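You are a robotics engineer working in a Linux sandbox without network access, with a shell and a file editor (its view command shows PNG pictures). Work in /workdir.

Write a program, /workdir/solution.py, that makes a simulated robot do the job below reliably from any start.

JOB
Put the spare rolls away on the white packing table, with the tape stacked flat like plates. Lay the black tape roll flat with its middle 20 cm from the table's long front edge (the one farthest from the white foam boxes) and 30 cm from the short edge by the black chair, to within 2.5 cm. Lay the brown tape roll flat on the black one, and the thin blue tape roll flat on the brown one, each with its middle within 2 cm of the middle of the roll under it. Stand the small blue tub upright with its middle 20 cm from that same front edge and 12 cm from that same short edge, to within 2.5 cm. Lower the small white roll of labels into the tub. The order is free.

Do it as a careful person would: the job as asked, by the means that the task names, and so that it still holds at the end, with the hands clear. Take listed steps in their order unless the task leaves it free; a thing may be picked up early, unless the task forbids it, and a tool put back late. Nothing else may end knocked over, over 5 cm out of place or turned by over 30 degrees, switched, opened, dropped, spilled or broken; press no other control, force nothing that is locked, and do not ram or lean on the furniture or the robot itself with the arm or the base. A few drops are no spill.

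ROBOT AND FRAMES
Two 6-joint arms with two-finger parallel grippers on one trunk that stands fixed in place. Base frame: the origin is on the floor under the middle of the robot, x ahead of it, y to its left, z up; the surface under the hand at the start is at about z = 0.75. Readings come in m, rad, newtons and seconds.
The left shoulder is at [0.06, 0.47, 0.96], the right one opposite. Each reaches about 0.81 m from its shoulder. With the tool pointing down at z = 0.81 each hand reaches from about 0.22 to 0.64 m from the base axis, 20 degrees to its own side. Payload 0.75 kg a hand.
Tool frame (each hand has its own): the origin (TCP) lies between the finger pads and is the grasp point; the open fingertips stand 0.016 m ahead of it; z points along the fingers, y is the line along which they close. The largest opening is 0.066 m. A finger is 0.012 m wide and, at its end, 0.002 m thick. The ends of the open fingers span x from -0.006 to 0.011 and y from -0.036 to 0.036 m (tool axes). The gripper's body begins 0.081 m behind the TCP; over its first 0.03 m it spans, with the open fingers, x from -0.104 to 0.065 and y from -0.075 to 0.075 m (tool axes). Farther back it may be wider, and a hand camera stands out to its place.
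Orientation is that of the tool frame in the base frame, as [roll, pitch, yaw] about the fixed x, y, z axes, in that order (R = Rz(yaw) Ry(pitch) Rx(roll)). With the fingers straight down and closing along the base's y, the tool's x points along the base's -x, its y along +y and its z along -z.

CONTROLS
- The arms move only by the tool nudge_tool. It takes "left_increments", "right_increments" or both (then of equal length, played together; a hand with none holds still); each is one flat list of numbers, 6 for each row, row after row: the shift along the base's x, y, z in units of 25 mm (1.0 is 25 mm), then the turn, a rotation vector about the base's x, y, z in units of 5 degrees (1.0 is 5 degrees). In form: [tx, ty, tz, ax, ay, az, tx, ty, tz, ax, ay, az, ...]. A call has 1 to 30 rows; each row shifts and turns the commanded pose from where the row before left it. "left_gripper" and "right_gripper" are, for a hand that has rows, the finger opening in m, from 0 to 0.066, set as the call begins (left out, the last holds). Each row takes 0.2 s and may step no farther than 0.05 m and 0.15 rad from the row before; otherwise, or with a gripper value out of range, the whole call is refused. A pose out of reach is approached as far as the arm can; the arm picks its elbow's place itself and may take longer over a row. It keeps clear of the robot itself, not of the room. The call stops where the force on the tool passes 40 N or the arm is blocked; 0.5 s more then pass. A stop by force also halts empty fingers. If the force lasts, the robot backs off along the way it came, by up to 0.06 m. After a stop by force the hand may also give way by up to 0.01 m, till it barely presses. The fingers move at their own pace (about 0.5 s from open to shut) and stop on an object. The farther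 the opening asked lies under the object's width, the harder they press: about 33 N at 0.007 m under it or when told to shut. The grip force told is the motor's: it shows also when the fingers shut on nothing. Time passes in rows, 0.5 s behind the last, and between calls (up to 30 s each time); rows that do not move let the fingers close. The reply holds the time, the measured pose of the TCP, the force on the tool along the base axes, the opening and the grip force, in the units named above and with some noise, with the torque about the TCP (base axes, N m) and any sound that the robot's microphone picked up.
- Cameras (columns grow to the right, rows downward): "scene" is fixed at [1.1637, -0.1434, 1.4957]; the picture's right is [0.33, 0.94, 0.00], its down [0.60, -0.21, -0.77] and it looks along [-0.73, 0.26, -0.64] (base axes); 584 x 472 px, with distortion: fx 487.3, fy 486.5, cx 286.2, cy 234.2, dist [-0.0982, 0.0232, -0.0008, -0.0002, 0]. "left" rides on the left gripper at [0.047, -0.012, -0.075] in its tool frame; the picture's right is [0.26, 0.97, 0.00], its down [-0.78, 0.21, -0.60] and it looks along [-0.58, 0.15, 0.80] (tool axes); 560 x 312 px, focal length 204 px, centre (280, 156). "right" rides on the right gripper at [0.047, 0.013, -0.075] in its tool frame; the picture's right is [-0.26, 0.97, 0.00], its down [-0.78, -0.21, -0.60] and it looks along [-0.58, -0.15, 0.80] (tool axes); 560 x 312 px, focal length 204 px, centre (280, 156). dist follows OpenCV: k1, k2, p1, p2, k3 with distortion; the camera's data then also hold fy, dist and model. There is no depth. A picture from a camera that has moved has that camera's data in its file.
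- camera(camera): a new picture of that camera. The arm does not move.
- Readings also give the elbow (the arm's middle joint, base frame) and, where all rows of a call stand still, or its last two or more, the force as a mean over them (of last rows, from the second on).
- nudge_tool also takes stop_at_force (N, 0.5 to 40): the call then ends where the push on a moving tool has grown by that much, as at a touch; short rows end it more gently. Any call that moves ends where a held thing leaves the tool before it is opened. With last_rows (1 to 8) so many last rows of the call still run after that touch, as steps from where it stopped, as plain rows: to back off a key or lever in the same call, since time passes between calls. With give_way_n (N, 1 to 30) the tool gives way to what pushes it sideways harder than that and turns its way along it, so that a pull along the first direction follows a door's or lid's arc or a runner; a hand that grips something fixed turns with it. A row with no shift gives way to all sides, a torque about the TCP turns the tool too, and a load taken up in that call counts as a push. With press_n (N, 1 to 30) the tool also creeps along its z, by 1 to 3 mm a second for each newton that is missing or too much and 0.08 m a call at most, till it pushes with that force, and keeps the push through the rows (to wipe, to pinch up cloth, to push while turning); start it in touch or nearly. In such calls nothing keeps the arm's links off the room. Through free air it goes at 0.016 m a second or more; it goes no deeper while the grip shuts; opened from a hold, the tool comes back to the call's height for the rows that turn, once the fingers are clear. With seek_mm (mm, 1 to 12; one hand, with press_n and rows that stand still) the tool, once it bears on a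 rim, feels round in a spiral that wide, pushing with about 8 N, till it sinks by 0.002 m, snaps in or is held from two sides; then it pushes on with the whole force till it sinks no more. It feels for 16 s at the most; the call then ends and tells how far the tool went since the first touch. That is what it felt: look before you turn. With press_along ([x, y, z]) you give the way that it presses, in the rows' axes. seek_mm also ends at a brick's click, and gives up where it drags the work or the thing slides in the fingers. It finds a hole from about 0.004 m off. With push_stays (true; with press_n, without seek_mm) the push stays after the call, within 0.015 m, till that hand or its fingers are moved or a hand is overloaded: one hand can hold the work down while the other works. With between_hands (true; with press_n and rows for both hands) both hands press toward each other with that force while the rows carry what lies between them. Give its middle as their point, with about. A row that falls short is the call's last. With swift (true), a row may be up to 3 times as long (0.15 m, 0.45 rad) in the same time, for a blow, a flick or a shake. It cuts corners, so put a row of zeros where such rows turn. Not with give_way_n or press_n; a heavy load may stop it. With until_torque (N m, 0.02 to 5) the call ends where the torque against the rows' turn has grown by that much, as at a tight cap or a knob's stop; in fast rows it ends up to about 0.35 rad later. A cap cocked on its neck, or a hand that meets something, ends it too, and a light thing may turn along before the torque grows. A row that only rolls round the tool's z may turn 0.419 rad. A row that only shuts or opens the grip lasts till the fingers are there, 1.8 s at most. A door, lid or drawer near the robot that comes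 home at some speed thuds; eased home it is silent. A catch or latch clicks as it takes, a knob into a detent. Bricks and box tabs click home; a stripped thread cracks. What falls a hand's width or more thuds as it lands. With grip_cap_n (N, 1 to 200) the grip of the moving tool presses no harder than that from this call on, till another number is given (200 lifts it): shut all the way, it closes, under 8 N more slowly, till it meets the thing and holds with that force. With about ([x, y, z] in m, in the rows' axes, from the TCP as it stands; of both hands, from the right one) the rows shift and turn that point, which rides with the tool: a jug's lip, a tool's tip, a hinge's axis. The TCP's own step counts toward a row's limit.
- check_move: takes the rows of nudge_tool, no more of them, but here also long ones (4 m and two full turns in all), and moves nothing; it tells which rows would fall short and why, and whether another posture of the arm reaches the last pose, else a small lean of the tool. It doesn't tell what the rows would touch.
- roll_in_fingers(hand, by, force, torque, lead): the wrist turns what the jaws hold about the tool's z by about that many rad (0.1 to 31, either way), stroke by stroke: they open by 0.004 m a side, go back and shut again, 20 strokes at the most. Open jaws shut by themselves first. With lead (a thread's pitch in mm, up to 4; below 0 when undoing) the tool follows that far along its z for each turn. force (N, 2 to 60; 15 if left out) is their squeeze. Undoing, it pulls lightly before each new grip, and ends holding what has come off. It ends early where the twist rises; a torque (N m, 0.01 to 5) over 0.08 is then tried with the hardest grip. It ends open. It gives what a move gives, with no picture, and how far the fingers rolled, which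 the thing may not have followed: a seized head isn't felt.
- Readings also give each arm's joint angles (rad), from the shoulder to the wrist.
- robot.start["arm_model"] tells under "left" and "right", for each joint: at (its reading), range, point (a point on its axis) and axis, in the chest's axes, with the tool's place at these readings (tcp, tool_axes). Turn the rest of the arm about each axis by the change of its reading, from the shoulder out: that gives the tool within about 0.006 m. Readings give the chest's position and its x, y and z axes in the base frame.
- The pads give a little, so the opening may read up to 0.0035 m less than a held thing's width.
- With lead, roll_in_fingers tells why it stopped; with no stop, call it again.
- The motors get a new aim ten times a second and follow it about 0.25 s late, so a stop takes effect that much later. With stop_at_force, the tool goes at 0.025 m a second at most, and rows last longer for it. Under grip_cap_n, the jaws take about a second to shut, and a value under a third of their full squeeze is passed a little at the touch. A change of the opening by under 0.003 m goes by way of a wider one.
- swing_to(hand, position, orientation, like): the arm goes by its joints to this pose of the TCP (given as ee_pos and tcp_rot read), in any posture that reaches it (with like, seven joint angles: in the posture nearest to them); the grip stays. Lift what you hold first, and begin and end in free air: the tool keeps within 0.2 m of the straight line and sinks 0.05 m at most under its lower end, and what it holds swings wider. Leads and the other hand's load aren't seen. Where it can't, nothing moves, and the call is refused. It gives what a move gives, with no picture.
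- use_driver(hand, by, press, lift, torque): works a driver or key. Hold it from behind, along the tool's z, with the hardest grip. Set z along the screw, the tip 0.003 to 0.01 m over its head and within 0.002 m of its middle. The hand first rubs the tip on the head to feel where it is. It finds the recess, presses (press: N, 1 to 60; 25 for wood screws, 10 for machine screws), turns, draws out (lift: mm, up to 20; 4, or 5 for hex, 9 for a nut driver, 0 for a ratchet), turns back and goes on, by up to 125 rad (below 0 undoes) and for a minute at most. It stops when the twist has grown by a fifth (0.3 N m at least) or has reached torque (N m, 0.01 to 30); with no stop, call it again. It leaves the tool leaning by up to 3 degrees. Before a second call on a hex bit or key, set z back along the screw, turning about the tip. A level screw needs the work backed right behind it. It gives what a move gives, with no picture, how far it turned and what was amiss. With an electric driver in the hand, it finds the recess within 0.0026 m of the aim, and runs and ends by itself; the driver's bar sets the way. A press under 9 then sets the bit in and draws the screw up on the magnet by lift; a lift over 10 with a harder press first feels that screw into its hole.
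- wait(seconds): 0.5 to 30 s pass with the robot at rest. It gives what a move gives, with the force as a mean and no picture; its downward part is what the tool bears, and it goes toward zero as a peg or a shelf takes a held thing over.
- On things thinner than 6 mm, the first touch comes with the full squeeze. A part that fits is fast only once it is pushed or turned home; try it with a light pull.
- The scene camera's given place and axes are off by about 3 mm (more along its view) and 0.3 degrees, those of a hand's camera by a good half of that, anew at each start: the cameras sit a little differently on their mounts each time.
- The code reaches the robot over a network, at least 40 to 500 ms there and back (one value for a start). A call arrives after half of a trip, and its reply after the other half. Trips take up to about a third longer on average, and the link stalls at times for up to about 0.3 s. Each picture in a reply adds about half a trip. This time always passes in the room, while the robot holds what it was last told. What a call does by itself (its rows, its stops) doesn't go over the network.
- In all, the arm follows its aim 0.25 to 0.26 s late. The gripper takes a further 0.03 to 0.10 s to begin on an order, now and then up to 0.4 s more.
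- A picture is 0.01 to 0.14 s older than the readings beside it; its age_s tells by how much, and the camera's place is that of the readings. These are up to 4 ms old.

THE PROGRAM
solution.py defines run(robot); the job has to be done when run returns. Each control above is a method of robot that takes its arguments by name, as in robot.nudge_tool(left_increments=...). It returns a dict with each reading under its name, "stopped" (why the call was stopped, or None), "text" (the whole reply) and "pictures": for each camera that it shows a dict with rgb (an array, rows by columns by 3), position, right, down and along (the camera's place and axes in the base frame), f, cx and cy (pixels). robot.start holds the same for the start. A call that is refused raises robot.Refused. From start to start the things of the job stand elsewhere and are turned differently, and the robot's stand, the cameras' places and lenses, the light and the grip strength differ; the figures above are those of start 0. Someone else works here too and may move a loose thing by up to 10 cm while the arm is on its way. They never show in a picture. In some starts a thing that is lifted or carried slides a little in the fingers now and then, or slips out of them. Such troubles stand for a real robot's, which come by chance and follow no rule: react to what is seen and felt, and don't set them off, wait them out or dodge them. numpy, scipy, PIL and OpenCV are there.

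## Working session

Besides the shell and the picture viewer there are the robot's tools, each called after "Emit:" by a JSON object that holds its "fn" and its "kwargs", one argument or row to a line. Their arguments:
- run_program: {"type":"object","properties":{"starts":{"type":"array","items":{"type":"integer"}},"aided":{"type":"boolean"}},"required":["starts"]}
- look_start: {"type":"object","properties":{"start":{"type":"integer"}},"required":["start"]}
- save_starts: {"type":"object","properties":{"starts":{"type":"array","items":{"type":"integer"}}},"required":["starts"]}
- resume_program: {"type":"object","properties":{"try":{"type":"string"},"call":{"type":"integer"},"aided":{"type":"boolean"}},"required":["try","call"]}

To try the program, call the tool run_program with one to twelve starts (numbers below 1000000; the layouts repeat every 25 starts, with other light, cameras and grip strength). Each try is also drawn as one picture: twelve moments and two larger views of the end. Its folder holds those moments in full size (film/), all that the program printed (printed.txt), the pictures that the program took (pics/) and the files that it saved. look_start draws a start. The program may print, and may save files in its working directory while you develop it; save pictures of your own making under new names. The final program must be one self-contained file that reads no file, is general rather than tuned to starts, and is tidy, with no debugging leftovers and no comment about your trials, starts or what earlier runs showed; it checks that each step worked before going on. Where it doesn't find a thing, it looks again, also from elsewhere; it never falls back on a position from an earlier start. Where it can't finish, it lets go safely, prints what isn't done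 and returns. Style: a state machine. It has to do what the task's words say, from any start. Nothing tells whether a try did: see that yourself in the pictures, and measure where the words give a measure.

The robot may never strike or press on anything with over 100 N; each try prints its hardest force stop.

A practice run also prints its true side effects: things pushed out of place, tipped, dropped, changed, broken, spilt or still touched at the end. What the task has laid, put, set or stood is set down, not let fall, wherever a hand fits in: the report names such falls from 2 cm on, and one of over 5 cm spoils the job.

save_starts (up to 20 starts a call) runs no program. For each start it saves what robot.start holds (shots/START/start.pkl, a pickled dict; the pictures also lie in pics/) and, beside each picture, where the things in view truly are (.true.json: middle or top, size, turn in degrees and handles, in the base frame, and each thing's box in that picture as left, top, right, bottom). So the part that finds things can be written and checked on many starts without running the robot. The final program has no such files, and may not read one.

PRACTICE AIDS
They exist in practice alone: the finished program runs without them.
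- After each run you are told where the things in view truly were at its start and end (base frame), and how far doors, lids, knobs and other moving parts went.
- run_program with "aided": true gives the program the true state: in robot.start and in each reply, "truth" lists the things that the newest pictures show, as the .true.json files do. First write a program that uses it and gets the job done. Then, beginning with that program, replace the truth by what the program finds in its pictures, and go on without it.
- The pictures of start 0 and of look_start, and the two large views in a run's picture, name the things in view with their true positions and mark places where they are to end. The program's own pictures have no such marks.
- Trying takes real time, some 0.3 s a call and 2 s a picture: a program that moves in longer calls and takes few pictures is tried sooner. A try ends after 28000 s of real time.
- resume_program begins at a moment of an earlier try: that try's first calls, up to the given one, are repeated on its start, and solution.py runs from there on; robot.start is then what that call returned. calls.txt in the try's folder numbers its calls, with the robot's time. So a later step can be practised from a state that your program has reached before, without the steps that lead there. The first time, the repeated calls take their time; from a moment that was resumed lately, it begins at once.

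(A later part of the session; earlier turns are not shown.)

View /workdir/runs/029_start407/film.png

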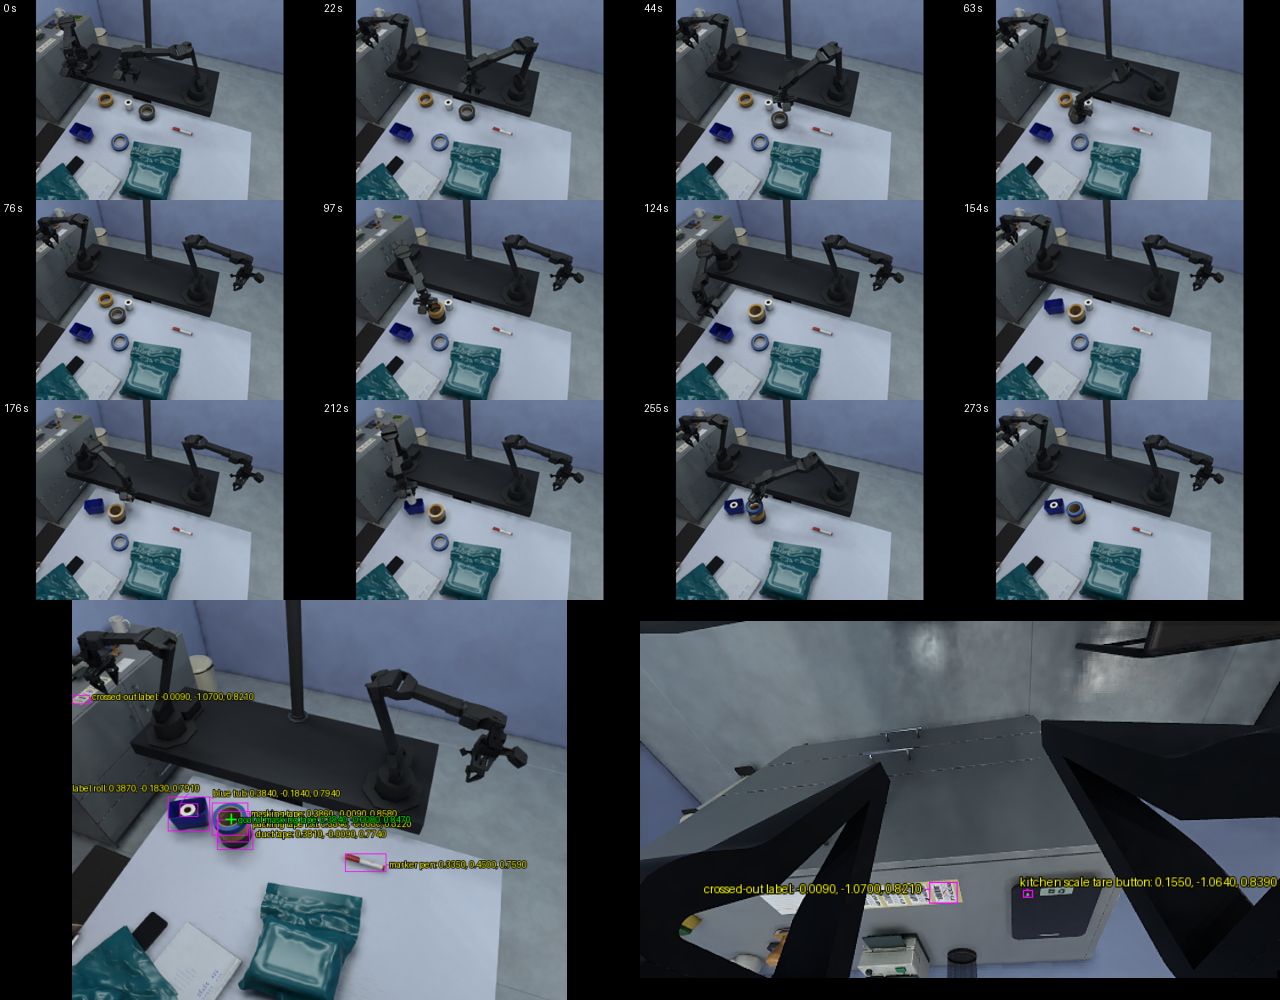

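```bash
cd /workdir; sed -n 420,900p solution.py
```

```text
    shown = (1.0 * seen) @ of_colour
    share = ((match * seen) @ of_colour + 0.6) / (shown + 3)
    weight = shown / (shown + 4) + 0.01
    return np.exp(np.sum(weight * np.log(share), -1) / weight.sum(-1))


def scan(picture, thing, shifts, hidden):
    """The best of the given shifts of a thing, by the colours on both sides of its edges."""
    colour, points, _, inward = (column[::2] for column in edge_table(picture, thing))
    offset = inward * max(0.004, 1.5 * picture.pixel_size(thing.centre))
    points = points + shifts[:, None]
    inner, outer = picture.project(points + offset), picture.project(points - offset)
    seen = picture.shows(inner, hidden) & picture.shows(outer, hidden)
    seen &= ~picture.washes_out((inner + outer) / 2, colour)
    match = picture.masks[(colour, *picture.cell(inner))]
    match = match * (1 - 0.8 * picture.masks[(colour, *picture.cell(outer))])
    score = blend(match, seen, colour)
    best = np.argmax(score * np.exp(-np.sum(shifts ** 2, 1) / 0.12 ** 2))
    return replace(thing, centre=thing.centre + shifts[best], quality=float(score[best]))


def measure_edges(picture, thing, hidden, reach):
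    """Look across each edge for the colour step: points, normals, offsets (px), strengths."""
    colour, points, tangent, inward = edge_table(picture, thing)
    pixels = picture.project(points)
    normal = unit(picture.project(points + 1e-4 * tangent) - pixels)[:, ::-1] * [1, -1]
    normal *= np.sign(np.sum(normal * (picture.project(points + 1e-4 * inward) - pixels), 1))[:, None]
    pad = 4 if picture.pixel_size(thing.centre) < 0.0015 else 3
    steps = np.arange(-int(2 * reach) - pad, int(2 * reach) + pad + 1) / 2
    line = pixels[:, None] + steps[:, None] * normal[:, None]
    where = [line[..., 1], line[..., 0]]
    tone = np.stack([map_coordinates(picture.tone[..., k], where, order=1, mode="nearest")
                     for k in range(3)], -1)
    slope = np.linalg.norm(np.gradient(tone, axis=1), axis=2)
    slope = gaussian_filter1d(slope, 0.8, axis=1)
    level = picture.levels[(colour[:, None], *picture.cell(line))]
    match = np.clip(level[:, 2 * pad:] - level[:, :-2 * pad], 0, 1)
    match *= picture.shows(line[:, pad:-pad], hidden)
    before, here, after = (slope[:, pad + k:len(steps) - pad + k] for k in (-1, 0, 1))
    match *= (here >= before) & (here >= after)
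    best = np.argmax(match * np.sqrt(here) * np.exp(-0.7 * (steps[pad:-pad] / reach) ** 2), 1)
    pick = np.arange(len(best)), best
    bend = np.minimum(before[pick] - 2 * here[pick] + after[pick], -1e-6)
    offset = steps[pad:-pad][best] + np.clip(0.25 * (before[pick] - after[pick]) / bend, -0.3, 0.3)
    seen = picture.shows(pixels, hidden) & ~picture.washes_out(pixels, colour)
    return colour, points, normal, offset, ramp(match[pick], 0.1, 0.5), seen


def refine(picture, thing, hidden, prior, spread, pivot=None):
    """Fit a pose to the edges.

    spread tells how far it may be from prior: along and about the axes of pivot,
    which by default are the base's axes at the thing's middle.
    """
    pivot = frame(np.eye(3), prior.centre) if pivot is None else pivot
    axes, spread = pivot[:3, :3], np.maximum(spread, 1e-6)
    fine = max(1.0, 0.0012 / picture.pixel_size(thing.centre))
    for reach in np.array([5, 4, 3, 2.5, 2, 2, 1.5]) * fine:
        colour, points, normal, offset, strength, seen = measure_edges(picture, thing, hidden, max(reach, 2))
        pixels = picture.project(points)
        moved = thing.pose @ np.linalg.inv(prior.pose) @ pivot
        ways = [*axes.T, *(np.cross(axis, points - moved[:3, 3]) for axis in axes.T)]
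        slopes = np.stack([np.sum((picture.project(points + 1e-5 * w) - pixels) * normal, 1)
                           for w in ways], 1) / 1e-5
        strayed = (np.array(step_between(pivot, moved)) @ axes).ravel()
        step = np.zeros(6)
        for _ in range(4):
            weight = strength * seen / (1 + ((offset - slopes @ step) / (0.35 * reach)) ** 2) / 4
            normal_matrix = (slopes.T * weight) @ slopes + np.diag(spread ** -2)
            step = np.linalg.solve(normal_matrix, (slopes.T * weight) @ offset - strayed / spread ** 2)
        thing = thing.moved(turn(axes @ step[3:]), moved[:3, 3], axes @ step[:3])
    match = strength * ramp(abs(offset - slopes @ step), 1.0 + 0.8 * fine, 0.8 + 0.4 * fine)
    own = colour == COLOURS.index(thing.shape.colour)
    return replace(thing, quality=float(blend(match, seen, colour)), shown=float(seen.mean()),
                   outline=float(blend(match, seen & own, colour)))


# ---------------------------------------------------------------- reading the scene

@dataclass
class Table:
    """The corner between the front edge and the short edge on the robot's right."""
    corner: np.ndarray
    yaw: float

    def spot(self, from_front, from_short):
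        return self.corner + yaw_matrix(self.yaw) @ [from_front, from_short, 0.0]

    def margin(self, points):
        """How far points lie inside of these two edges."""
        return np.min(((points - self.corner) @ yaw_matrix(self.yaw))[..., :2], -1)


def edge_steps(picture, hidden, yaw, axis, places, span):
    """Step from floor to table across lines: one row for each place, nan where hidden."""
    axes = yaw_matrix(yaw)
    points = places[:, None, None] * axes[:, axis] + span[:, None] * axes[:, 1 - axis] + UP * TABLE_Z
    pixels = picture.project(points)
    inward = 1.2 * unit(picture.project(points + 1e-3 * axes[:, axis]) - pixels)

    def across(image, width):
        inner, outer = (map_coordinates(image, [p[..., 1], p[..., 0]], order=1, mode="nearest")
                        for p in (pixels + width * inward, pixels - width * inward))
        return inner - outer

    # The table is brighter than the floor and, in the robot's shadow too, less green.
    greener = gaussian_filter1d(across(picture.green, 1.5), 2, axis=1)
    step = across(picture.light, 1) - 8 * greener
    step *= picture.bare[picture.cell(pixels + 3 * inward)]
    return np.where(picture.shows(pixels, hidden), step, np.nan)


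def find_table(pictures, things):
    """The innermost long straight steps toward the robot and toward its right, or None.

    Each of the two edges is taken from the first of the pictures that shows it.
    """
    places = np.arange(0.05, 0.45, 0.002), np.arange(-0.62, 0.1, 0.002)
    spans = np.arange(-0.2, 0.9, 0.01), np.arange(0.22, 0.8, 0.005)
    yaws = np.radians(np.arange(-10, 10.1, 1.0))
    masks = [picture.off_table(things) for picture in pictures]

    @cache
    def support(view, axis, yaw):
        """For each place, the share of the line on which a step shows, and its mean height."""
        step = edge_steps(pictures[view], masks[view], yaw, axis, places[axis], spans[axis])
        shown = np.isfinite(step).sum(1) + 8
        return np.nansum([ramp(step, 0.03, 0.11), np.clip(step, 0, 0.4)], 2) / shown

    def shows(view, axis):
        return any(support(view, axis, yaw)[0].max() > EDGE_SHARE for yaw in yaws)

    views = [next((view for view in range(len(pictures)) if shows(view, axis)), None) for axis in (0, 1)]
    if None in views:
        return None

    def sharpness(yaw):
        return sum(np.prod(support(view, axis, yaw), 0).max() for axis, view in enumerate(views))

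    yaw = max(max(yaws, key=sharpness) + np.radians(np.arange(-0.75, 0.8, 0.125)), key=sharpness)
    corner = []
    for axis, view in enumerate(views):
        share, strength = support(view, axis, yaw)
        if share.max() < EDGE_SHARE:
            return None
        inner_end = places[axis][share > 0.75 * share.max()][-1]
        near = np.flatnonzero(abs(places[axis] - inner_end + 0.002) < 0.013)
        weight = np.maximum(strength[near] - 0.7 * strength[near].max(), 0)
        corner.append(weight @ places[axis][near] / weight.sum())
    return Table(yaw_matrix(yaw) @ [corner[0] - EDGE_INSET, corner[1], TABLE_Z], float(yaw))


def fit_near(picture, guess, others, reach):
    """Fit a thing within reach of a guess; its height stays, and its lean unless it is propped up."""
    hidden = picture.hidden_from(guess, others)
    found = scan(picture, guess, flat_shifts(reach, 0.005), hidden)
    lean = 0.15 if guess.is_propped else 0.0
    yaw = 0.2 if guess.lean > 0.1 or not guess.shape.is_round else 0.0
    return refine(picture, found, hidden, found, [0.05, 0.05, lean / 50, lean, lean, yaw])


def in_view(picture, thing, others):
    """The share of a thing's edges that the picture can show."""
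    pixels = picture.project(edge_table(picture, thing)[1])
    return picture.shows(pixels, picture.hidden_from(thing, others)).mean()


def best_first(things):
    return sorted(things, key=lambda thing: -thing.quality)


def search_table(picture, table, shape, postures, others):
    """Look all over the table for a shape in the given postures; the few best fits."""
    tell = picture.masks[COLOURS.index("brown" if shape is BLACK else shape.colour)]
    total = cv2.integral(tell * (picture.hidden == 0))
    anchors = grid(*(np.arange(low, high, 0.05) for low, high in SEARCH_AREA), [TABLE_Z])
    anchors = anchors[table.margin(anchors) > -0.01] if table else anchors
    box = grid([-0.025, 0.025], [-0.025, 0.025], [0, shape.height])
    pixels = picture.project(anchors[:, None] + box)
    (v0, u0), (v1, u1) = picture.cell(pixels.min(1)), picture.cell(pixels.max(1))
    share = (total[v1, u1] - total[v0, u1] - total[v1, u0] + total[v0, u0]) / ((v1 - v0) * (u1 - u0) + 1)
    guesses = []
    for anchor in anchors[share > 0.03]:
        hidden = picture.hidden_from(standing(shape, anchor), others)
        rested = [Thing(shape, anchor - UP * Thing(shape, np.zeros(3), axes).foot, axes) for axes in postures]
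        fits = [scan(picture, thing, flat_shifts(0.025, 0.00625), hidden) for thing in rested]
        guesses += best_first(fits)[:2]
    guesses = [guess for guess in best_first(guesses)[:30] if in_view(picture, guess, others) > 0.35]
    return [fit_near(picture, guess, others, 0.01) for guess in guesses[:8]]


def postures(shape, upset):
    """How a shape may rest: upright or, after a fall, leaning or on its side."""
    if not upset:
        return [yaw_matrix(a) for a in np.radians([0] if shape.is_round else np.arange(0, 180, 15))]
    leans = [[0, np.pi / 2, 0]]
    if shape in TAPES:
        leans += [[0, lean, 0] for lean in (0.3, 0.55, 0.85, 1.15)]
    tipped = [turn(lean) for lean in leans]
    if shape is TUB:
        tipped.append(turn([np.pi / 2, 0, 0]))
    return [yaw_matrix(a) @ axes for axes in tipped for a in np.radians(np.arange(0, 360, 20))]


def find_thing(picture, table, shape, last, others):
    """The best pose of one shape among the others: where it last was, on or in them, or anywhere."""
    def possible(thing):
        return thing.shown > 0.1 and not any(clashes(thing, other) for other in others)

    def best(found):
        return max(filter(possible, found), key=lambda thing: thing.quality + 0.2 * thing.shown,
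                   default=None)

    found = [fit_near(picture, last, others, 0.01)] if last else []
    if found and found[0].quality > SURE and possible(found[0]):
        return found[0]
    if last and last.foot > TABLE_Z + 0.015:
        found.append(fit_near(picture, last, [], 0.11))
    for other in others:
        if shape is LABELS and other.shape is TUB:
            feet = [other.foot + TUB_FLOOR]
        elif shape in TAPES and other.shape in TAPES:
            feet = [other.top, other.foot - shape.height]
        else:
            continue
        fits = [fit_near(picture, standing(shape, other.centre, foot), others, 0.045)
                for foot in feet if foot > TABLE_Z - 0.005]
        found += [fit for fit in fits if rests_on(fit, other) or rests_on(other, fit)]
    for upset in (False, True):
        thing = best(found)
        if thing and thing.quality > (FOUND if upset else SURE):
            break
        found += [thing for thing in search_table(picture, table, shape, postures(shape, upset), others)
                  if thing.shown > 0.35]
    thing = best(found)
    return thing if thing and thing.quality > DOUBTFUL else None


def seems_gone(picture, thing, others):
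    """Whether a thing's place is in view without its outline, which shows in the arm's shade too."""
    if in_view(picture, thing, others) < 0.5:
        return False
    fit = fit_near(picture, thing, others, 0.01)
    return max(fit.quality, fit.outline) < ABSENT or fit.offset_from(thing.centre) > MOVED


def find_unmoved(picture, shapes, last):
    """The known things, but of the given shapes only those that plainly show where they last were."""
    things = {}
    for shape, thing in last.items():
        if shape not in shapes:
            things[shape] = thing
            continue
        fit = fit_near(picture, thing, [other for other in last.values() if other is not thing], 0.01)
        if fit.quality > SURE and fit.shown > 0.1 and fit.offset_from(thing.centre) < 0.02:
            things[shape] = fit
    return things


def under_its_load(roll, last, things):
    """A roll whose load still lies at the same height went wherever that went; else None."""
    for shape in TAPES:
        if shape in last and shape in things and things[shape].shown and rests_on(last[shape], roll):
            shift = things[shape].centre - last[shape].centre
            if abs(shift[2]) < 0.005 and things[shape].lean < 0.1:
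                return roll.at(shifted(roll.pose, shift)) if np.linalg.norm(shift) > 0.02 else roll
    return None


def find_things(picture, table, shapes, last):
    """The given shapes in a picture; one that is hidden stays where it last was, with nothing shown.

    Of those that have to be sought, the upper ones come first. A second round
    follows a change, since it then knows better what hides what.
    """
    things = find_unmoved(picture, shapes, last)
    sought = sorted((shape for shape in shapes if shape not in things),
                    key=lambda shape: -last[shape].foot if shape in last else 0)
    for _ in range(2):
        for shape in sought:
            hint = things.pop(shape, None) or last.get(shape)
            others = list(things.values())
            if shape in last and (roll := under_its_load(last[shape], last, things)):
                things[shape] = roll
            elif hint and in_view(picture, hint, others) < 0.2:
                things[shape] = replace(hint, shown=0.0)
            elif thing := find_thing(picture, table, shape, hint, others):
                things[shape] = thing
        if not changes(last, things):
            break
    return things


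def changes(before, after):
    """The shapes that came, went or moved."""
    return [shape for shape in SHAPES if (shape in before) != (shape in after) or shape in before
            and np.linalg.norm(before[shape].centre - after[shape].centre) > MOVED]


def find_clutter(picture, table, things):
    """Over a grid on the table, the distance from whatever else shows there (below 0 inside it)."""
    hidden = picture.off_table(things, 5)
    xs, ys = (np.arange(low, high + 0.1, CELL) for low, high in SEARCH_AREA)
    spots = grid(xs, ys, [TABLE_Z + 0.01])
    pixels = picture.project(spots)
    covered = cv2.erode((~picture.bare).astype(np.uint8), np.ones((3, 3), np.uint8))
    taken = picture.shows(pixels, hidden) & (covered[picture.cell(pixels)] > 0) & (table.margin(spots) > 0.03)
    taken = taken.reshape(len(xs), len(ys)).astype(np.uint8)
    outside, inside = (cv2.distanceTransform(mask, cv2.DIST_L2, 5) for mask in (1 - taken, taken))
    return np.clip(CELL * (outside - inside), -0.1, 1.0)


def fit_close_up(picture, guess, others, shifts, spread, pivot=None):
    """Fit a thing to a hand camera's picture; what the picture leaves open stays as guessed."""
    hidden = picture.hidden_from(guess, others)
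    thing = scan(picture, guess, shifts, hidden)
    for _ in range(2):
        thing = refine(picture, thing, hidden, guess, spread, pivot)
    return thing


# ---------------------------------------------------------------- the arms

# One finger's outer corners in the tool frame, with y counted from half the opening.
FINGER_WEDGE = np.array([[-0.002, -0.002, 0.017], [0.011, -0.002, 0.017], [0.011, 0.001, 0.017],
                         [-0.002, 0.001, 0.017], [0.02, 0.003, -0.031], [0.02, 0.026, -0.031],
                         [-0.012, 0.026, -0.031], [-0.021, 0.006, -0.056], [-0.021, 0.028, -0.056],
                         [0.02, 0.028, -0.062], [0.02, 0.007, -0.062], [0.0, 0.007, -0.075]])
FINGER_KNUCKLE = np.array([[x, y, z] for y in (0.005, 0.028) for x, z in
                           ((0.02, -0.036), (0.026, -0.043), (0.0285, -0.05), (0.026, -0.056),
                            (0.021, -0.06), (0.0, -0.075), (0.0, -0.04))])
HAND_BOXES = (grid([-0.035, 0.035], [-0.078, 0.078], [-0.075, -0.125]),
              grid([-0.107, 0.07], [-0.035, 0.035], [-0.075, -0.15]),
              grid([-0.045, 0.045], [-0.04, 0.04], [-0.12, -0.23]))
TOOL_IN_WRIST = np.array([[0.0, 0.0, 1.0], [0.0, 1.0, 0.0], [-1.0, 0.0, 0.0]])
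# Joints: waist, lift of the upper arm, bend of the elbow, then the wrist's roll, pitch and twist.
FRICTION = np.array([0.003, 0.02, 0.009, 0.002, 0.004, 0.002])      # how far each trails its aim
JOINT_RANGE = np.array([[-3.0, 0.16, 0.1, -3.0, 0.1, -3.0], [3.0, 3.0, 2.85, 3.0, 2.19, 3.0]])
ERROR_SPREAD = np.r_[np.radians([1, 0.7, 0.7, 3, 2, 3]), 0.01, 0.01]
LONGEST_REACH = 0.598   # from the shoulder to the wrist
TRAVEL_REACH = 0.555    # a straighter arm reads its friction as a large force
WIDE_OPEN = 0.066
TRAVEL_Z = 1.0
ROW_UNITS = np.array([[0.025], [np.radians(5)]])
ROWS_PER_CALL = 30


def on_both_fingers(points, opening):
    return [(points + [0, opening / 2, 0]) * [1, side, 1] for side in (1, -1)]


class Arm:
    """One arm. Its poses are given in the scene camera's frame.

    The joints' readings are off by errors that the hand camera's sightings reveal,
    and the joints trail their aims, so every aim leads by the friction and the sag.
    """

    def __init__(self, robot, side):
        self.robot, self.side = robot, side
        model = robot.start["arm_model"][side]
        points = np.array([*model["point"], model["tcp"]]) + robot.start["chest position"]
        self.shoulder = points[1]
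        self.upper, self.fore, self.hand = np.linalg.norm(np.diff(points[1::2], axis=0), axis=1)
        self.outward = np.sign(self.shoulder[1])
        self.errors = np.zeros(8)       # six joint errors, and the shift to the scene camera's frame
        self.sightings = []
        self.parked = False
        self.take(robot.start)
        self.aim_here()

    def take(self, reply):
        axes = Rotation.from_euler("xyz", reply[self.side + "_tcp_rot"]).as_matrix()
        self.reading = frame(axes, reply[self.side + "_ee_pos"])
        self.joints = self.solve(self.reading)
        self.gap = reply[self.side + "_finger_gap"]

    def aim_here(self):
        """At the start and after a stop, the robot's aim is the pose that it has got to."""
        self.aim, self.heading, self.sag = self.reading, np.zeros(6), np.zeros(6)

    # -- geometry

    def forward(self, joints):
        waist, lift, bend, roll, pitch, twist = np.moveaxis(joints, -1, 0)
        upper = yaw_matrix(waist) @ turn_about(1, -lift)
        fore = upper @ turn_about(1, bend)
        axes = fore @ turn_about(0, roll) @ turn_about(1, pitch) @ turn_about(0, twist) @ TOOL_IN_WRIST
        return frame(axes, self.shoulder + self.upper * upper[..., 0] + self.fore * fore[..., 0]
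                     + self.hand * axes[..., 2])

    def wrist_from_shoulder(self, pose):
        return backed_off(pose, self.hand)[..., :3, 3] - self.shoulder

    def solve(self, pose, limit=0.605):
        """Joints for tool poses; a wrist beyond the limit is drawn in at the same height."""
        x, y, z = np.moveaxis(self.wrist_from_shoulder(pose), -1, 0)
        out = np.minimum(np.hypot(x, y), np.sqrt(np.maximum(limit ** 2 - z * z, 0.01)))
        cosine = (out * out + z * z - self.upper ** 2 - self.fore ** 2) / (2 * self.upper * self.fore)
        waist, bend = np.arctan2(y, x), np.arccos(np.clip(cosine, -1, 1))
        lift = np.arctan2(z, out) + np.arctan2(self.fore * np.sin(bend),
                                               self.upper + self.fore * np.cos(bend))
        m = turn_about(1, lift - bend) @ yaw_matrix(-waist) @ pose[..., :3, :3] @ TOOL_IN_WRIST.T
        return np.stack([waist, lift, bend, np.arctan2(m[..., 1, 0], -m[..., 2, 0]),
                         np.arccos(np.clip(m[..., 0, 0], -1, 1)),
                         np.arctan2(m[..., 0, 1], m[..., 0, 2])], -1)

    def true_pose(self, joints, errors):
        return shifted(self.forward(joints + errors[:6]), np.r_[errors[6:], 0])

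    @property
    def pose(self):
        return self.true_pose(self.joints, self.errors)

    def joints_for(self, pose):
        return self.solve(shifted(pose, -np.r_[self.errors[6:], 0]), LONGEST_REACH) - self.errors[:6]

    def strain(self, pose):
        """How awkward tool poses are for this arm; infinite where it cannot take them."""
        _, lift, _, roll, pitch, twist = np.moveaxis(self.joints_for(pose), -1, 0)
        reach = np.linalg.norm(self.wrist_from_shoulder(pose) - np.r_[self.errors[6:], 0], axis=-1)
        room = np.linalg.norm(pose[..., :2, 3] - self.shoulder[:2], axis=-1)
        limits = np.stack([(reach - 0.545) / 0.048, (0.24 - room) / 0.07, (0.28 - lift) / 0.095,
                           (pitch - 1.9) / 0.22, (0.7 - pitch) / 0.35, (abs(roll) - 0.8) / 0.8,
                           (abs(twist) - 2.2) / 0.65])
        tilt = np.arccos(np.clip(-pose[..., 2, 2], -1, 1))
        cost = np.sum(np.maximum(limits, 0) ** 2, 0) + 0.8 * tilt ** 2 + 0.1 * roll ** 2 + 0.03 * twist ** 2
        return np.where(limits.max(0) > 1, np.inf, cost)

    def crosswise(self, point):
        """The yaw of a line through point that lies square to the arm."""
        x, y, _ = point - self.shoulder
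        return np.arctan2(y, x) + np.pi / 2

    def finger_parts(self):
        return [placed_at(self.pose, finger) for part in (FINGER_WEDGE, FINGER_KNUCKLE)
                for finger in on_both_fingers(part, self.gap)]

    def body_parts(self):
        """Convex bodies that enclose the whole arm."""
        waist, lift = self.joints[:2]
        elbow = self.shoulder + self.upper * (yaw_matrix(waist) @ turn_about(1, -lift))[:, 0]
        chain = self.shoulder - 0.1 * UP, self.shoulder, elbow, backed_off(self.pose, self.hand)[:3, 3]
        ball = 0.06 * unit(grid(*[[-1.0, 0.0, 1.0]] * 3))
        links = [np.vstack([a + ball, b + ball]) for a, b in zip(chain, chain[1:])]
        return links + [placed_at(self.pose, box) for box in HAND_BOXES] + self.finger_parts()

    # -- the hand camera

    def picture(self):
        picture = Picture(self.robot.camera(camera=self.side)["pictures"][self.side])
        picture.correct(self.pose @ np.linalg.inv(self.reading))
        for part in self.finger_parts():
            picture.cover(picture.hidden, part, 4)
        return picture

    def calibrate(self, picture, pairs):
        """Fit the errors to all things seen so far; pairs hold (seen by the hand, known)."""
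        before = self.pose
        for seen, known in pairs:
            loose = {TUB: [0.005, 0.005, 0.003, 0.03, 0.03, 0.06],
                     LABELS: [0.003, 0.003, 0.003, 0.08, 0.08, np.inf]}
            spread = np.array(loose.get(seen.shape, [0.003, 0.003, 0.002, 0.015, 0.015, np.inf]))
            self.sightings.append((self.joints, np.linalg.inv(before) @ seen.pose, known.pose,
                                   spread / seen.shown))
        if not pairs:
            return
        joints, in_tool, known, spread = (np.array(column) for column in zip(*self.sightings))

        def misfit(scaled):
            seen = self.true_pose(joints, scaled * ERROR_SPREAD) @ in_tool
            turned = turn_vector(seen[:, :3, :3] @ np.swapaxes(known[:, :3, :3], 1, 2))
            return np.r_[scaled, (np.c_[seen[:, :3, 3] - known[:, :3, 3], turned] / spread).ravel()]

        self.errors = least_squares(misfit, self.errors / ERROR_SPREAD, loss="soft_l1").x * ERROR_SPREAD
        picture.correct(self.pose @ np.linalg.inv(before))

    # -- moving

    def send(self, aims, opening=None):
        """Play the aims as rows. False if the robot refused them or stopped on the way."""
```

```bash
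cd /workdir; sed -n 900,1320p solution.py
```

```text
        """Play the aims as rows. False if the robot refused them or stopped on the way."""
        poses = [self.aim]
        for aim in aims:
            shift, rotation = step_between(poses[-1], aim)
            parts = int(max(np.linalg.norm(shift) / 0.048, np.linalg.norm(rotation) / 0.145)) + 1
            poses += list(poses_between(poses[-1], aim, np.arange(1, parts + 1) / parts))
        grip = {} if opening is None else {self.side + "_gripper": opening}
        for first in range(0, len(poses) - 1, ROWS_PER_CALL):
            part = poses[first:first + ROWS_PER_CALL + 1]
            rows = np.array(list(map(step_between, part, part[1:]))) / ROW_UNITS
            try:
                reply = self.robot.nudge_tool(**{self.side + "_increments": rows.ravel().tolist()}, **grip)
            except self.robot.Refused:
                return False
            self.take(reply)
            self.aim = part[-1]
            if reply["stopped"] or "out of reach" in reply["text"]:
                self.aim_here()
                return False
        return True

    def aim_for(self, joints):
        return self.forward(np.clip(joints + self.sag + self.heading * FRICTION, *JOINT_RANGE))

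    def drive(self, path, free=True):
        """Go through joint readings. In free air the miss at the end tells the sag."""
        aims, anchor = [], self.joints
        for joints in path:
            moving = abs(joints - anchor) > 0.002
            self.heading = np.where(moving, np.sign(joints - anchor), self.heading)
            anchor = np.where(moving, joints, anchor)
            aims.append(self.aim_for(joints))
        self.parked = False
        if not self.send(aims):
            return False
        if free:
            self.sag = np.clip(self.sag + path[-1] - self.joints, -0.12, 0.12)
        return True

    def go(self, *poses, pace=0.02, free=True):
        """Go in straight lines, at pace metres a row."""
        path, last = [], self.pose
        for pose in poses:
            shift, rotation = step_between(last, pose)
            rows = int(max(np.linalg.norm(shift), 0.25 * np.linalg.norm(rotation)) / pace) + 1
            path += list(self.joints_for(poses_between(last, pose, np.arange(1, rows + 1) / rows)))
            last = pose
        return self.drive(path, free)

    def miss(self, pose):
        return pose[:3, 3] - self.pose[:3, 3]

    def settle(self, pose, within=0.0025):
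        """Go to a pose in free air and correct what is left; a miss that stays tells of a touch."""
        sag, miss = self.sag, np.inf
        for _ in range(4):
            if not self.go(pose, pace=0.015):
                return False
            before, miss = miss, np.linalg.norm(self.miss(pose))
            if miss > max(0.8 * before, 0.012):
                self.sag = sag
                return False
            if miss < within:
                break
        return miss < 0.008

    def swing(self, joints):
        """Turn the joints evenly; for the long ways high above the table."""
        change = joints - self.joints
        shift, _ = step_between(self.reading, self.forward(joints))
        rows = int(max(abs(change).max(), abs(change[0] - change[5]), 3 * np.linalg.norm(shift)) / 0.12) + 1
        return self.drive(self.joints + np.outer(np.arange(1, rows + 1) / rows, change))

    def high_above(self, pose):
        """The pose at the height for travel, drawn in so that the elbow stays bent."""
        return self.forward(self.solve(shifted(pose, UP * max(TRAVEL_Z - pose[2, 3], 0)), TRAVEL_REACH))

    def travel(self, pose):
        """Go up, across and down to a pose."""
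        if self.pose[2, 3] < TRAVEL_Z - 0.03 and not self.go(self.high_above(self.pose), pace=0.035):
            return False
        return self.swing(self.joints_for(self.high_above(pose))) and self.go(pose, pace=0.03)

    def pointing_down(self, waist, out, height):
        axes = yaw_matrix(waist)
        position = self.shoulder + out * axes[:, 0] + UP * (height - self.shoulder[2])
        return frame(axes * [-1, 1, -1], position)

    def park(self):
        """Fold the arm beside the robot, out of the scene camera's and the other arm's way."""
        if not self.parked:
            self.parked = self.travel(self.pointing_down(self.outward * 1.45, 0.22, TRAVEL_Z + 0.03))
        return self.parked

    def grip(self, opening):
        """Set the fingers, with the arm at ease where it stands. A stop halts them, so it is tried again."""
        return any(self.send([self.aim_for(self.joints)] * 4, opening) for _ in range(3))


# ---------------------------------------------------------------- planning

HOVER = 0.1         # how far back along the fingers a grasp begins
CARRY_GAP = 0.025   # kept between a carried thing and all else
OPENING = {BLACK: 0.046, BROWN: 0.044, BLUE: 0.046, TUB: 0.036, LABELS: WIDE_OPEN}
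GRIP_DEPTH = {BLACK: 0.016, BROWN: 0.016, BLUE: 0.003, TUB: 0.013, LABELS: 0.012}
SHALLOW_GRIP = 0.003
MOST_SPOTS = 16     # that are weighed for a thing that has to wait


def upright_holds(shape, depth, lean):
    """Poses in a thing's frame: across the labels, or on the wall of a tape roll or the tub."""
    top = UP * (shape.height / 2 - depth)
    if shape is LABELS:
        return frame(yaw_matrix(np.radians(np.arange(0, 360, 15))), top)
    holds = []
    for axes in yaw_matrix(np.radians(np.arange(0, 360, 15 if shape.is_round else 90))):
        out = axes[:, 1]
        taper = abs(out[:2]) @ shape.taper / shape.height
        wall = abs(out[:2]) @ shape.straight + shape.radius - shape.wall / 2 - taper * depth
        holds += [frame(axes @ turn_about(0, -taper - lean) @ yaw_matrix(side), top + wall * out)
                  for side in (0, np.pi)]
    return np.array(holds)


@cache
def grasps(shape):
    """Tool poses in a thing's frame before and after the fingers shut, and what each grasp costs.

    For a far thing the fingers may lean off its wall; shutting them then tips it up into line.
    """
    corners = FINGER_WEDGE[:7]
    finger = np.vstack([corners + part * (corner - corners) for corner in corners for part in (0.25, 0.5)])
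    fingers = np.vstack(on_both_fingers(finger, OPENING[shape]))
    kinds = [(depth, np.arange(-50, 51, 10)) for depth in sorted({GRIP_DEPTH[shape], SHALLOW_GRIP})]
    if shape is LABELS:     # across its middle, for when it lies on its side
        kinds.append((shape.height / 2, np.r_[-130:-39:10, 40:131:10]))
    found = []
    for depth, angles in kinds:
        tilts = frame(turn_about(1, np.pi + np.radians(angles)), np.zeros(3))
        for lean in np.radians([0] if shape is LABELS else [0, 15, 30, 45]):
            before, after = ((upright_holds(shape, depth, angle)[:, None] @ tilts).reshape(-1, 4, 4)
                             for angle in (lean, 0.0))
            room = Thing(shape, np.zeros(3)).distance(placed_at(before, fingers)).min(-1)
            cost = 40 * abs(GRIP_DEPTH[shape] - depth) + 3 * lean + 2 * (lean > 0)
            cost += 3 * ramp(room, 0.008, 0.0) ** 2 * (shape is not LABELS)
            found.append((before[room > 0], after[room > 0], cost[room > 0]))
    return [np.concatenate(column) for column in zip(*found)]


def hand_points(opening):
    """Points on the outside of the fingers, and on the underside of the hand, in the tool frame."""
    parts = np.linspace(0, 1, 4)[:, None]
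    flanks = [FINGER_WEDGE[a] + parts * (FINGER_WEDGE[b] - FINGER_WEDGE[a]) for a, b in ((2, 5), (3, 6))]
    finger = np.vstack([*flanks, FINGER_WEDGE[7:9], FINGER_KNUCKLE[[2, 9]]])
    body = [grid([-0.03, 0.03], np.linspace(-0.075, 0.075, 5), [-0.08]),
            grid([-0.104, -0.07, 0.065], [-0.03, 0.03], [-0.08, -0.13])]
    return np.vstack(on_both_fingers(finger, opening)), np.vstack(body)


@dataclass
class Surroundings:
    """What a hand or a carried thing must keep clear of."""
    things: list
    clutter: np.ndarray     # distance from unknown things over the table's grid
    entered: tuple = ()     # the shapes that the fingers may reach into

    def without(self, *shapes):
        return replace(self, things=[thing for thing in self.things if thing.shape not in shapes])

    def from_solids(self, points):
        outside = np.maximum(PLATFORM[0] - UP - points, points - PLATFORM[1])
        gaps = [np.linalg.norm(np.maximum(outside, 0), axis=-1)]
        gaps += [thing.distance(points, hollow=thing.shape in self.entered) for thing in self.things]
        return np.min(gaps, 0)

    def from_clutter(self, points):
        """Unknown things are taken for heaps that rise from their outline."""
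        cells = (points[..., :2] - np.array(SEARCH_AREA)[:, 0]) / CELL
        flat = map_coordinates(self.clutter, np.moveaxis(cells, -1, 0), order=1, mode="nearest")
        return np.maximum(flat, 0.7 * (points[..., 2] - TABLE_Z - 0.02 + flat))

    def crowding(self, poses, opening):
        """How tight it is for the hand at these poses; infinite where it would touch."""
        fingers, body = (placed_at(poses, points) for points in hand_points(opening))
        hand = np.concatenate([fingers, body], -2)
        gap = np.minimum(self.from_solids(hand).min(-1), body[..., 2].min(-1) - TABLE_Z - 0.008)
        cost = 2 * ramp(gap, 0.03, 0.004) ** 2 + ramp(self.from_clutter(hand).min(-1), 0.025, -0.01) ** 2
        return np.where((gap < 0.004) | (fingers[..., 2].min(-1) < TABLE_Z - 0.002), np.inf, cost)


@dataclass
class Goal:
    """Where the middle of a shape's foot is to rest, on or in which thing, and which way up."""
    shape: Shape
    foot: np.ndarray
    under: Thing = None
    final: bool = True
    best_yaw: float = None
    posture: np.ndarray = field(default_factory=lambda: np.eye(3))

    @classmethod
    def upon(cls, shape, under):
        rise = TUB_FLOOR - TUB.height / 2 if under.shape is TUB else under.shape.height / 2
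        return cls(shape, under.centre + UP * rise, under)

    def pose(self, yaw):
        below = Thing(self.shape, np.zeros(3), self.posture).foot
        return frame(yaw_matrix(yaw) @ self.posture, self.foot - UP * below)

    def thing(self, yaw=0.0):
        return Thing(self.shape, self.foot).at(self.pose(yaw))


def pick_costs(arm, thing, around):
    """The best grasps of a thing that the arm can take, as grasps gives them."""
    around = replace(around, entered=tuple(other.shape for other in around.things if rests_on(thing, other)))
    entries, holds, cost = grasps(thing.shape)
    poses = thing.pose @ entries
    cost = cost + arm.strain(poses)
    cost += 0.3 * np.minimum(arm.strain(shifted(poses, 0.06 * UP)), 5)
    cost += 0.3 * np.minimum(arm.strain(backed_off(poses, HOVER)), 5)
    able = np.isfinite(cost)
    cost[able] += np.max([around.crowding(backed_off(poses[able], back), OPENING[thing.shape])
                          for back in (0.0, 0.05)], 0)
    best = np.argsort(cost)[:min(np.isfinite(cost).sum(), 300)]
    return entries[best], holds[best], cost[best]


def place_costs(arm, goal, holds, start, around):
    """Yaws at the goal, and the cost of each hold with each yaw; start holds the tool's poses before."""
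    yaws = np.radians(np.arange(0, 360, 10))
    poses = goal.pose(yaws) @ holds[:, None]
    rise = 0.11 if goal.under and goal.under.shape is TUB else 0.04
    cost = arm.strain(poses) + 0.5 * arm.strain(shifted(poses, rise * UP))
    twisted = abs(arm.joints_for(poses)[..., 5] - arm.joints_for(start)[:, None, 5])
    cost += np.where(twisted < 2.0, 0.15 * twisted ** 2, np.inf)
    if goal.best_yaw is not None:
        cost += np.sin(yaws - goal.best_yaw) ** 2
    if goal.under and goal.under.shape is TUB:
        across = abs(poses[..., :3, 1] @ goal.under.axes[:, 1])
        cost += np.where((across < 0.3) & (poses[..., 2, 2] < -0.82), 10 * across ** 2, np.inf)
    if goal.under:
        around = around.without(goal.under.shape)
    if not goal.shape.is_round:
        gap = around.from_solids(placed_at(goal.pose(yaws), Thing(goal.shape, np.zeros(3)).hull())).min(-1)
        cost += np.where(gap > 0.004, 2 * ramp(gap, 0.03, 0.004) ** 2, np.inf)
    able = np.isfinite(cost)
    cost[able] += around.crowding(poses[able], OPENING[goal.shape])
    return yaws, cost


@dataclass
class Move:
    """One thing to be taken from where it is to a goal."""
    arm: Arm
    thing: Thing
    goal: Goal
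    entry: np.ndarray   # the tool's pose in the thing's frame before the fingers shut
    hold: np.ndarray    # and after
    yaw: float          # of the thing at the goal
    cost: float

    @property
    def grasp(self):
        return self.thing.pose @ self.entry

    @property
    def place(self):
        return self.goal.pose(self.yaw) @ self.hold


def plan_move(arms, thing, goal, around, failed=()):
    """The easiest way for one of the arms, unlike the failed grasps, or None."""
    around = around.without(thing.shape)
    moves = []
    for arm in arms:
        entries, holds, pick = pick_costs(arm, thing, around)
        if not len(holds):
            continue
        start = thing.pose @ entries
        for grasp in failed:
            pick += 0.6 * ramp(np.linalg.norm(start - grasp, axis=(1, 2)), 1.0, 0.2)
        yaws, cost = place_costs(arm, goal, holds, start, around)
        cost += pick[:, None]
        i, j = np.unravel_index(np.argmin(cost), cost.shape)
        if np.isfinite(cost[i, j]):
            moves.append(Move(arm, thing, goal, entries[i], holds[i], yaws[j], cost[i, j]))
    return min(moves, key=lambda move: move.cost, default=None)


def free_spots(shape, table, around, keep_free, near):
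    """Goals on bare table for a thing that has to wait: well spread, the closest to some points first."""
    spots = grid(*(np.arange(low, high, 0.02) for low, high in SEARCH_AREA), [TABLE_Z])
    around = replace(around, things=around.without(shape).things + keep_free)
    room = np.min([table.margin(spots) + 0.01, around.from_clutter(spots),
                   around.from_solids(spots + 0.02 * UP)], 0) - shape.extent
    spots, room = spots[room > 0.02], room[room > 0.02]
    distance = np.linalg.norm(spots[:, None] - np.array(near), axis=(1, 2))
    chosen = []
    for spot in spots[np.argsort(distance - 2 * np.minimum(room, 0.05))]:
        if all(np.linalg.norm(spot - other) > 0.07 for other in chosen):
            chosen.append(spot)
    return [Goal(shape, spot, final=False) for spot in chosen[:MOST_SPOTS]]


def route(move, around):
    """A low way for the loaded hand that ends above the goal, round or over what stands between."""
    start, end = move.arm.pose, move.place
    way = (end - start)[:3, 3] * [1, 1, 0]
    load = placed_at(np.linalg.inv(move.hold), Thing(move.thing.shape, np.zeros(3)).hull()[::3])
    points = np.vstack([load, *hand_points(move.arm.gap)])
    parts = np.linspace(0, 1, int(np.linalg.norm(way) / 0.025) + 4)
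    lifts = np.arange(0, 0.25, 0.01)
    routes = []
    for swerve in np.array([0, 0.2, -0.2, 0.4, -0.4]):
        poses = shifted(poses_between(start, end, parts),
                        np.outer(swerve * np.sin(np.pi * parts), np.cross(UP, way)))
        lowest = placed_at(poses, points)[..., 2].min(-1)
        poses = shifted(poses, np.outer(TABLE_Z + CARRY_GAP - lowest, UP))
        swept = placed_at(shifted(poses[:, None], np.outer(lifts, UP)), points)
        blocked = np.minimum(around.from_solids(swept), around.from_clutter(swept) + 0.01).min(-1) < CARRY_GAP
        lift = maximum_filter1d(np.max(blocked * (lifts + 0.01), 1), 3)
        poses = shifted(poses, np.outer(lift, UP))
        cost = lift.mean() + 0.03 * abs(swerve) + 0.02 * np.minimum(move.arm.strain(poses), 5).max()
        routes.append((cost, poses))
    return min(routes, key=lambda route: route[0])[1]


# ---------------------------------------------------------------- the job

ORDER = (BLACK, BROWN, TUB, LABELS, BLUE)
ON_TABLE = {BLACK: (0.20, 0.30), TUB: (0.20, 0.12)}     # from the front edge and the short edge
SUPPORT = {BROWN: BLACK, BLUE: BROWN, LABELS: TUB}
ALLOWED_MISS = 0.017
WANTED_MISS = 0.012     # a thing that is still free is set down anew if it is farther off
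# How far a thing may be from where it is expected in a hand camera's picture: shifts, then turns.
UNCALIBRATED = np.array([0.024, 0.024, 0.012, 0.06, 0.06, 0.06])
RESTING = np.array([0.003, 0.003, 0.002, 0.015, 0.015, 0.02])
LEANING = np.array([0.02, 0.02, 0.01, 0.15, 0.15, 0.15])
HELD = np.array([0.002, 0.001, 0.0015, 0.02, 0.02, 0.02])       # in the tool's axes
SLID = np.array([0.004, 0.001, 0.01, 0.03, 0.08, 0.03])         # in the tool's axes
# Where a thing that slid in the fingers is sought: shifts in the tool's axes, and turns about the grip.
SLIDES = grid(np.arange(-0.012, 0.013, 0.004), [0.0], np.arange(-0.008, 0.025, 0.004))
SWINGS = np.radians([0, 12, -12])
MOST_TRIES = 12         # to move one thing
MOST_SET_DOWNS = 6      # with one grip


def lies_over(other, thing):
    """Whether other rests or leans on thing, and so has to go before thing can be lifted."""
    raised = other.top > thing.top and (other.lean > 0.02 or other.foot > TABLE_Z + 0.02)
    overhang = other.hull()[other.hull()[:, 2] > thing.top - 0.012]
    overhang[:, 2] = thing.centre[2]
    return rests_on(other, thing) or (raised and np.any(thing.distance(overhang, hollow=False) < -0.004))


class Job:
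    """The state machine. Each state does one step, checks it and returns the next state."""

    def __init__(self, robot):
        self.robot = robot
        self.arms = [Arm(robot, side) for side in ("left", "right")]
        self.things = {}        # all that rest, by shape
        self.table = None
        self.clutter = np.ones((1, 1))
        self.move = None
        self.held = None        # the shape in the hand
        self.set_downs = 0
        self.tries = Counter()
        self.failed_grasps = []
        self.fallen = set()     # the shapes that slipped out and were not set down since
        self.exacting = True    # whether a thing that lies just well enough is still moved

    # -- seeing

    def others(self, shape):
        return [thing for thing in self.things.values() if thing.shape is not shape]

    def surroundings(self):
        return Surroundings(list(self.things.values()), self.clutter)

    def in_hand(self):
        return self.move.thing.at(self.move.arm.pose @ np.linalg.inv(self.move.hold))

    def scene_picture(self):
        picture = Picture(self.robot.camera(camera="scene")["pictures"]["scene"])
        for arm in self.arms:
            for part in arm.body_parts():
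                picture.cover(picture.hidden, part, 3)
        return picture

    def scene_changed(self):
        """Look whether something was moved while the arm was on its way."""
        picture = self.scene_picture()
        if self.held:
            picture.cover(picture.hidden, self.in_hand().hull(), 6)
        gone = [shape for shape, thing in self.things.items()
                if thing.shown and seems_gone(picture, thing, self.others(shape))]
        found = find_things(picture, self.table, gone, self.things)
        changed = changes(self.things, found)
        self.things = {shape: thing if shape in changed else self.things[shape]
                       for shape, thing in found.items()}
        return bool(changed)

    def look(self, arm, picture=None):
        """A hand camera's picture, after the arm was calibrated on the known things in it."""
        picture = picture or arm.picture()
        reach = 0.016 if arm.sightings else 0.04
        pairs = []
        for shape, known in self.things.items():
            others = self.others(shape)
            plain = known.shown and known.lean < 0.1 and picture.is_close_to(known, 0.4)
            if plain and in_view(picture, known, others) > 0.45:
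                seen = fit_close_up(picture, known, others, flat_shifts(reach, 0.004), UNCALIBRATED)
                if seen.quality > 0.65 and seen.offset_from(known.centre) < 1.2 * reach:
                    pairs.append((seen, known))
        arm.calibrate(picture, pairs)
        return picture

    def locate(self, picture, known):
        """Where a hand camera's picture shows a resting thing, or None if it is not about there."""
```

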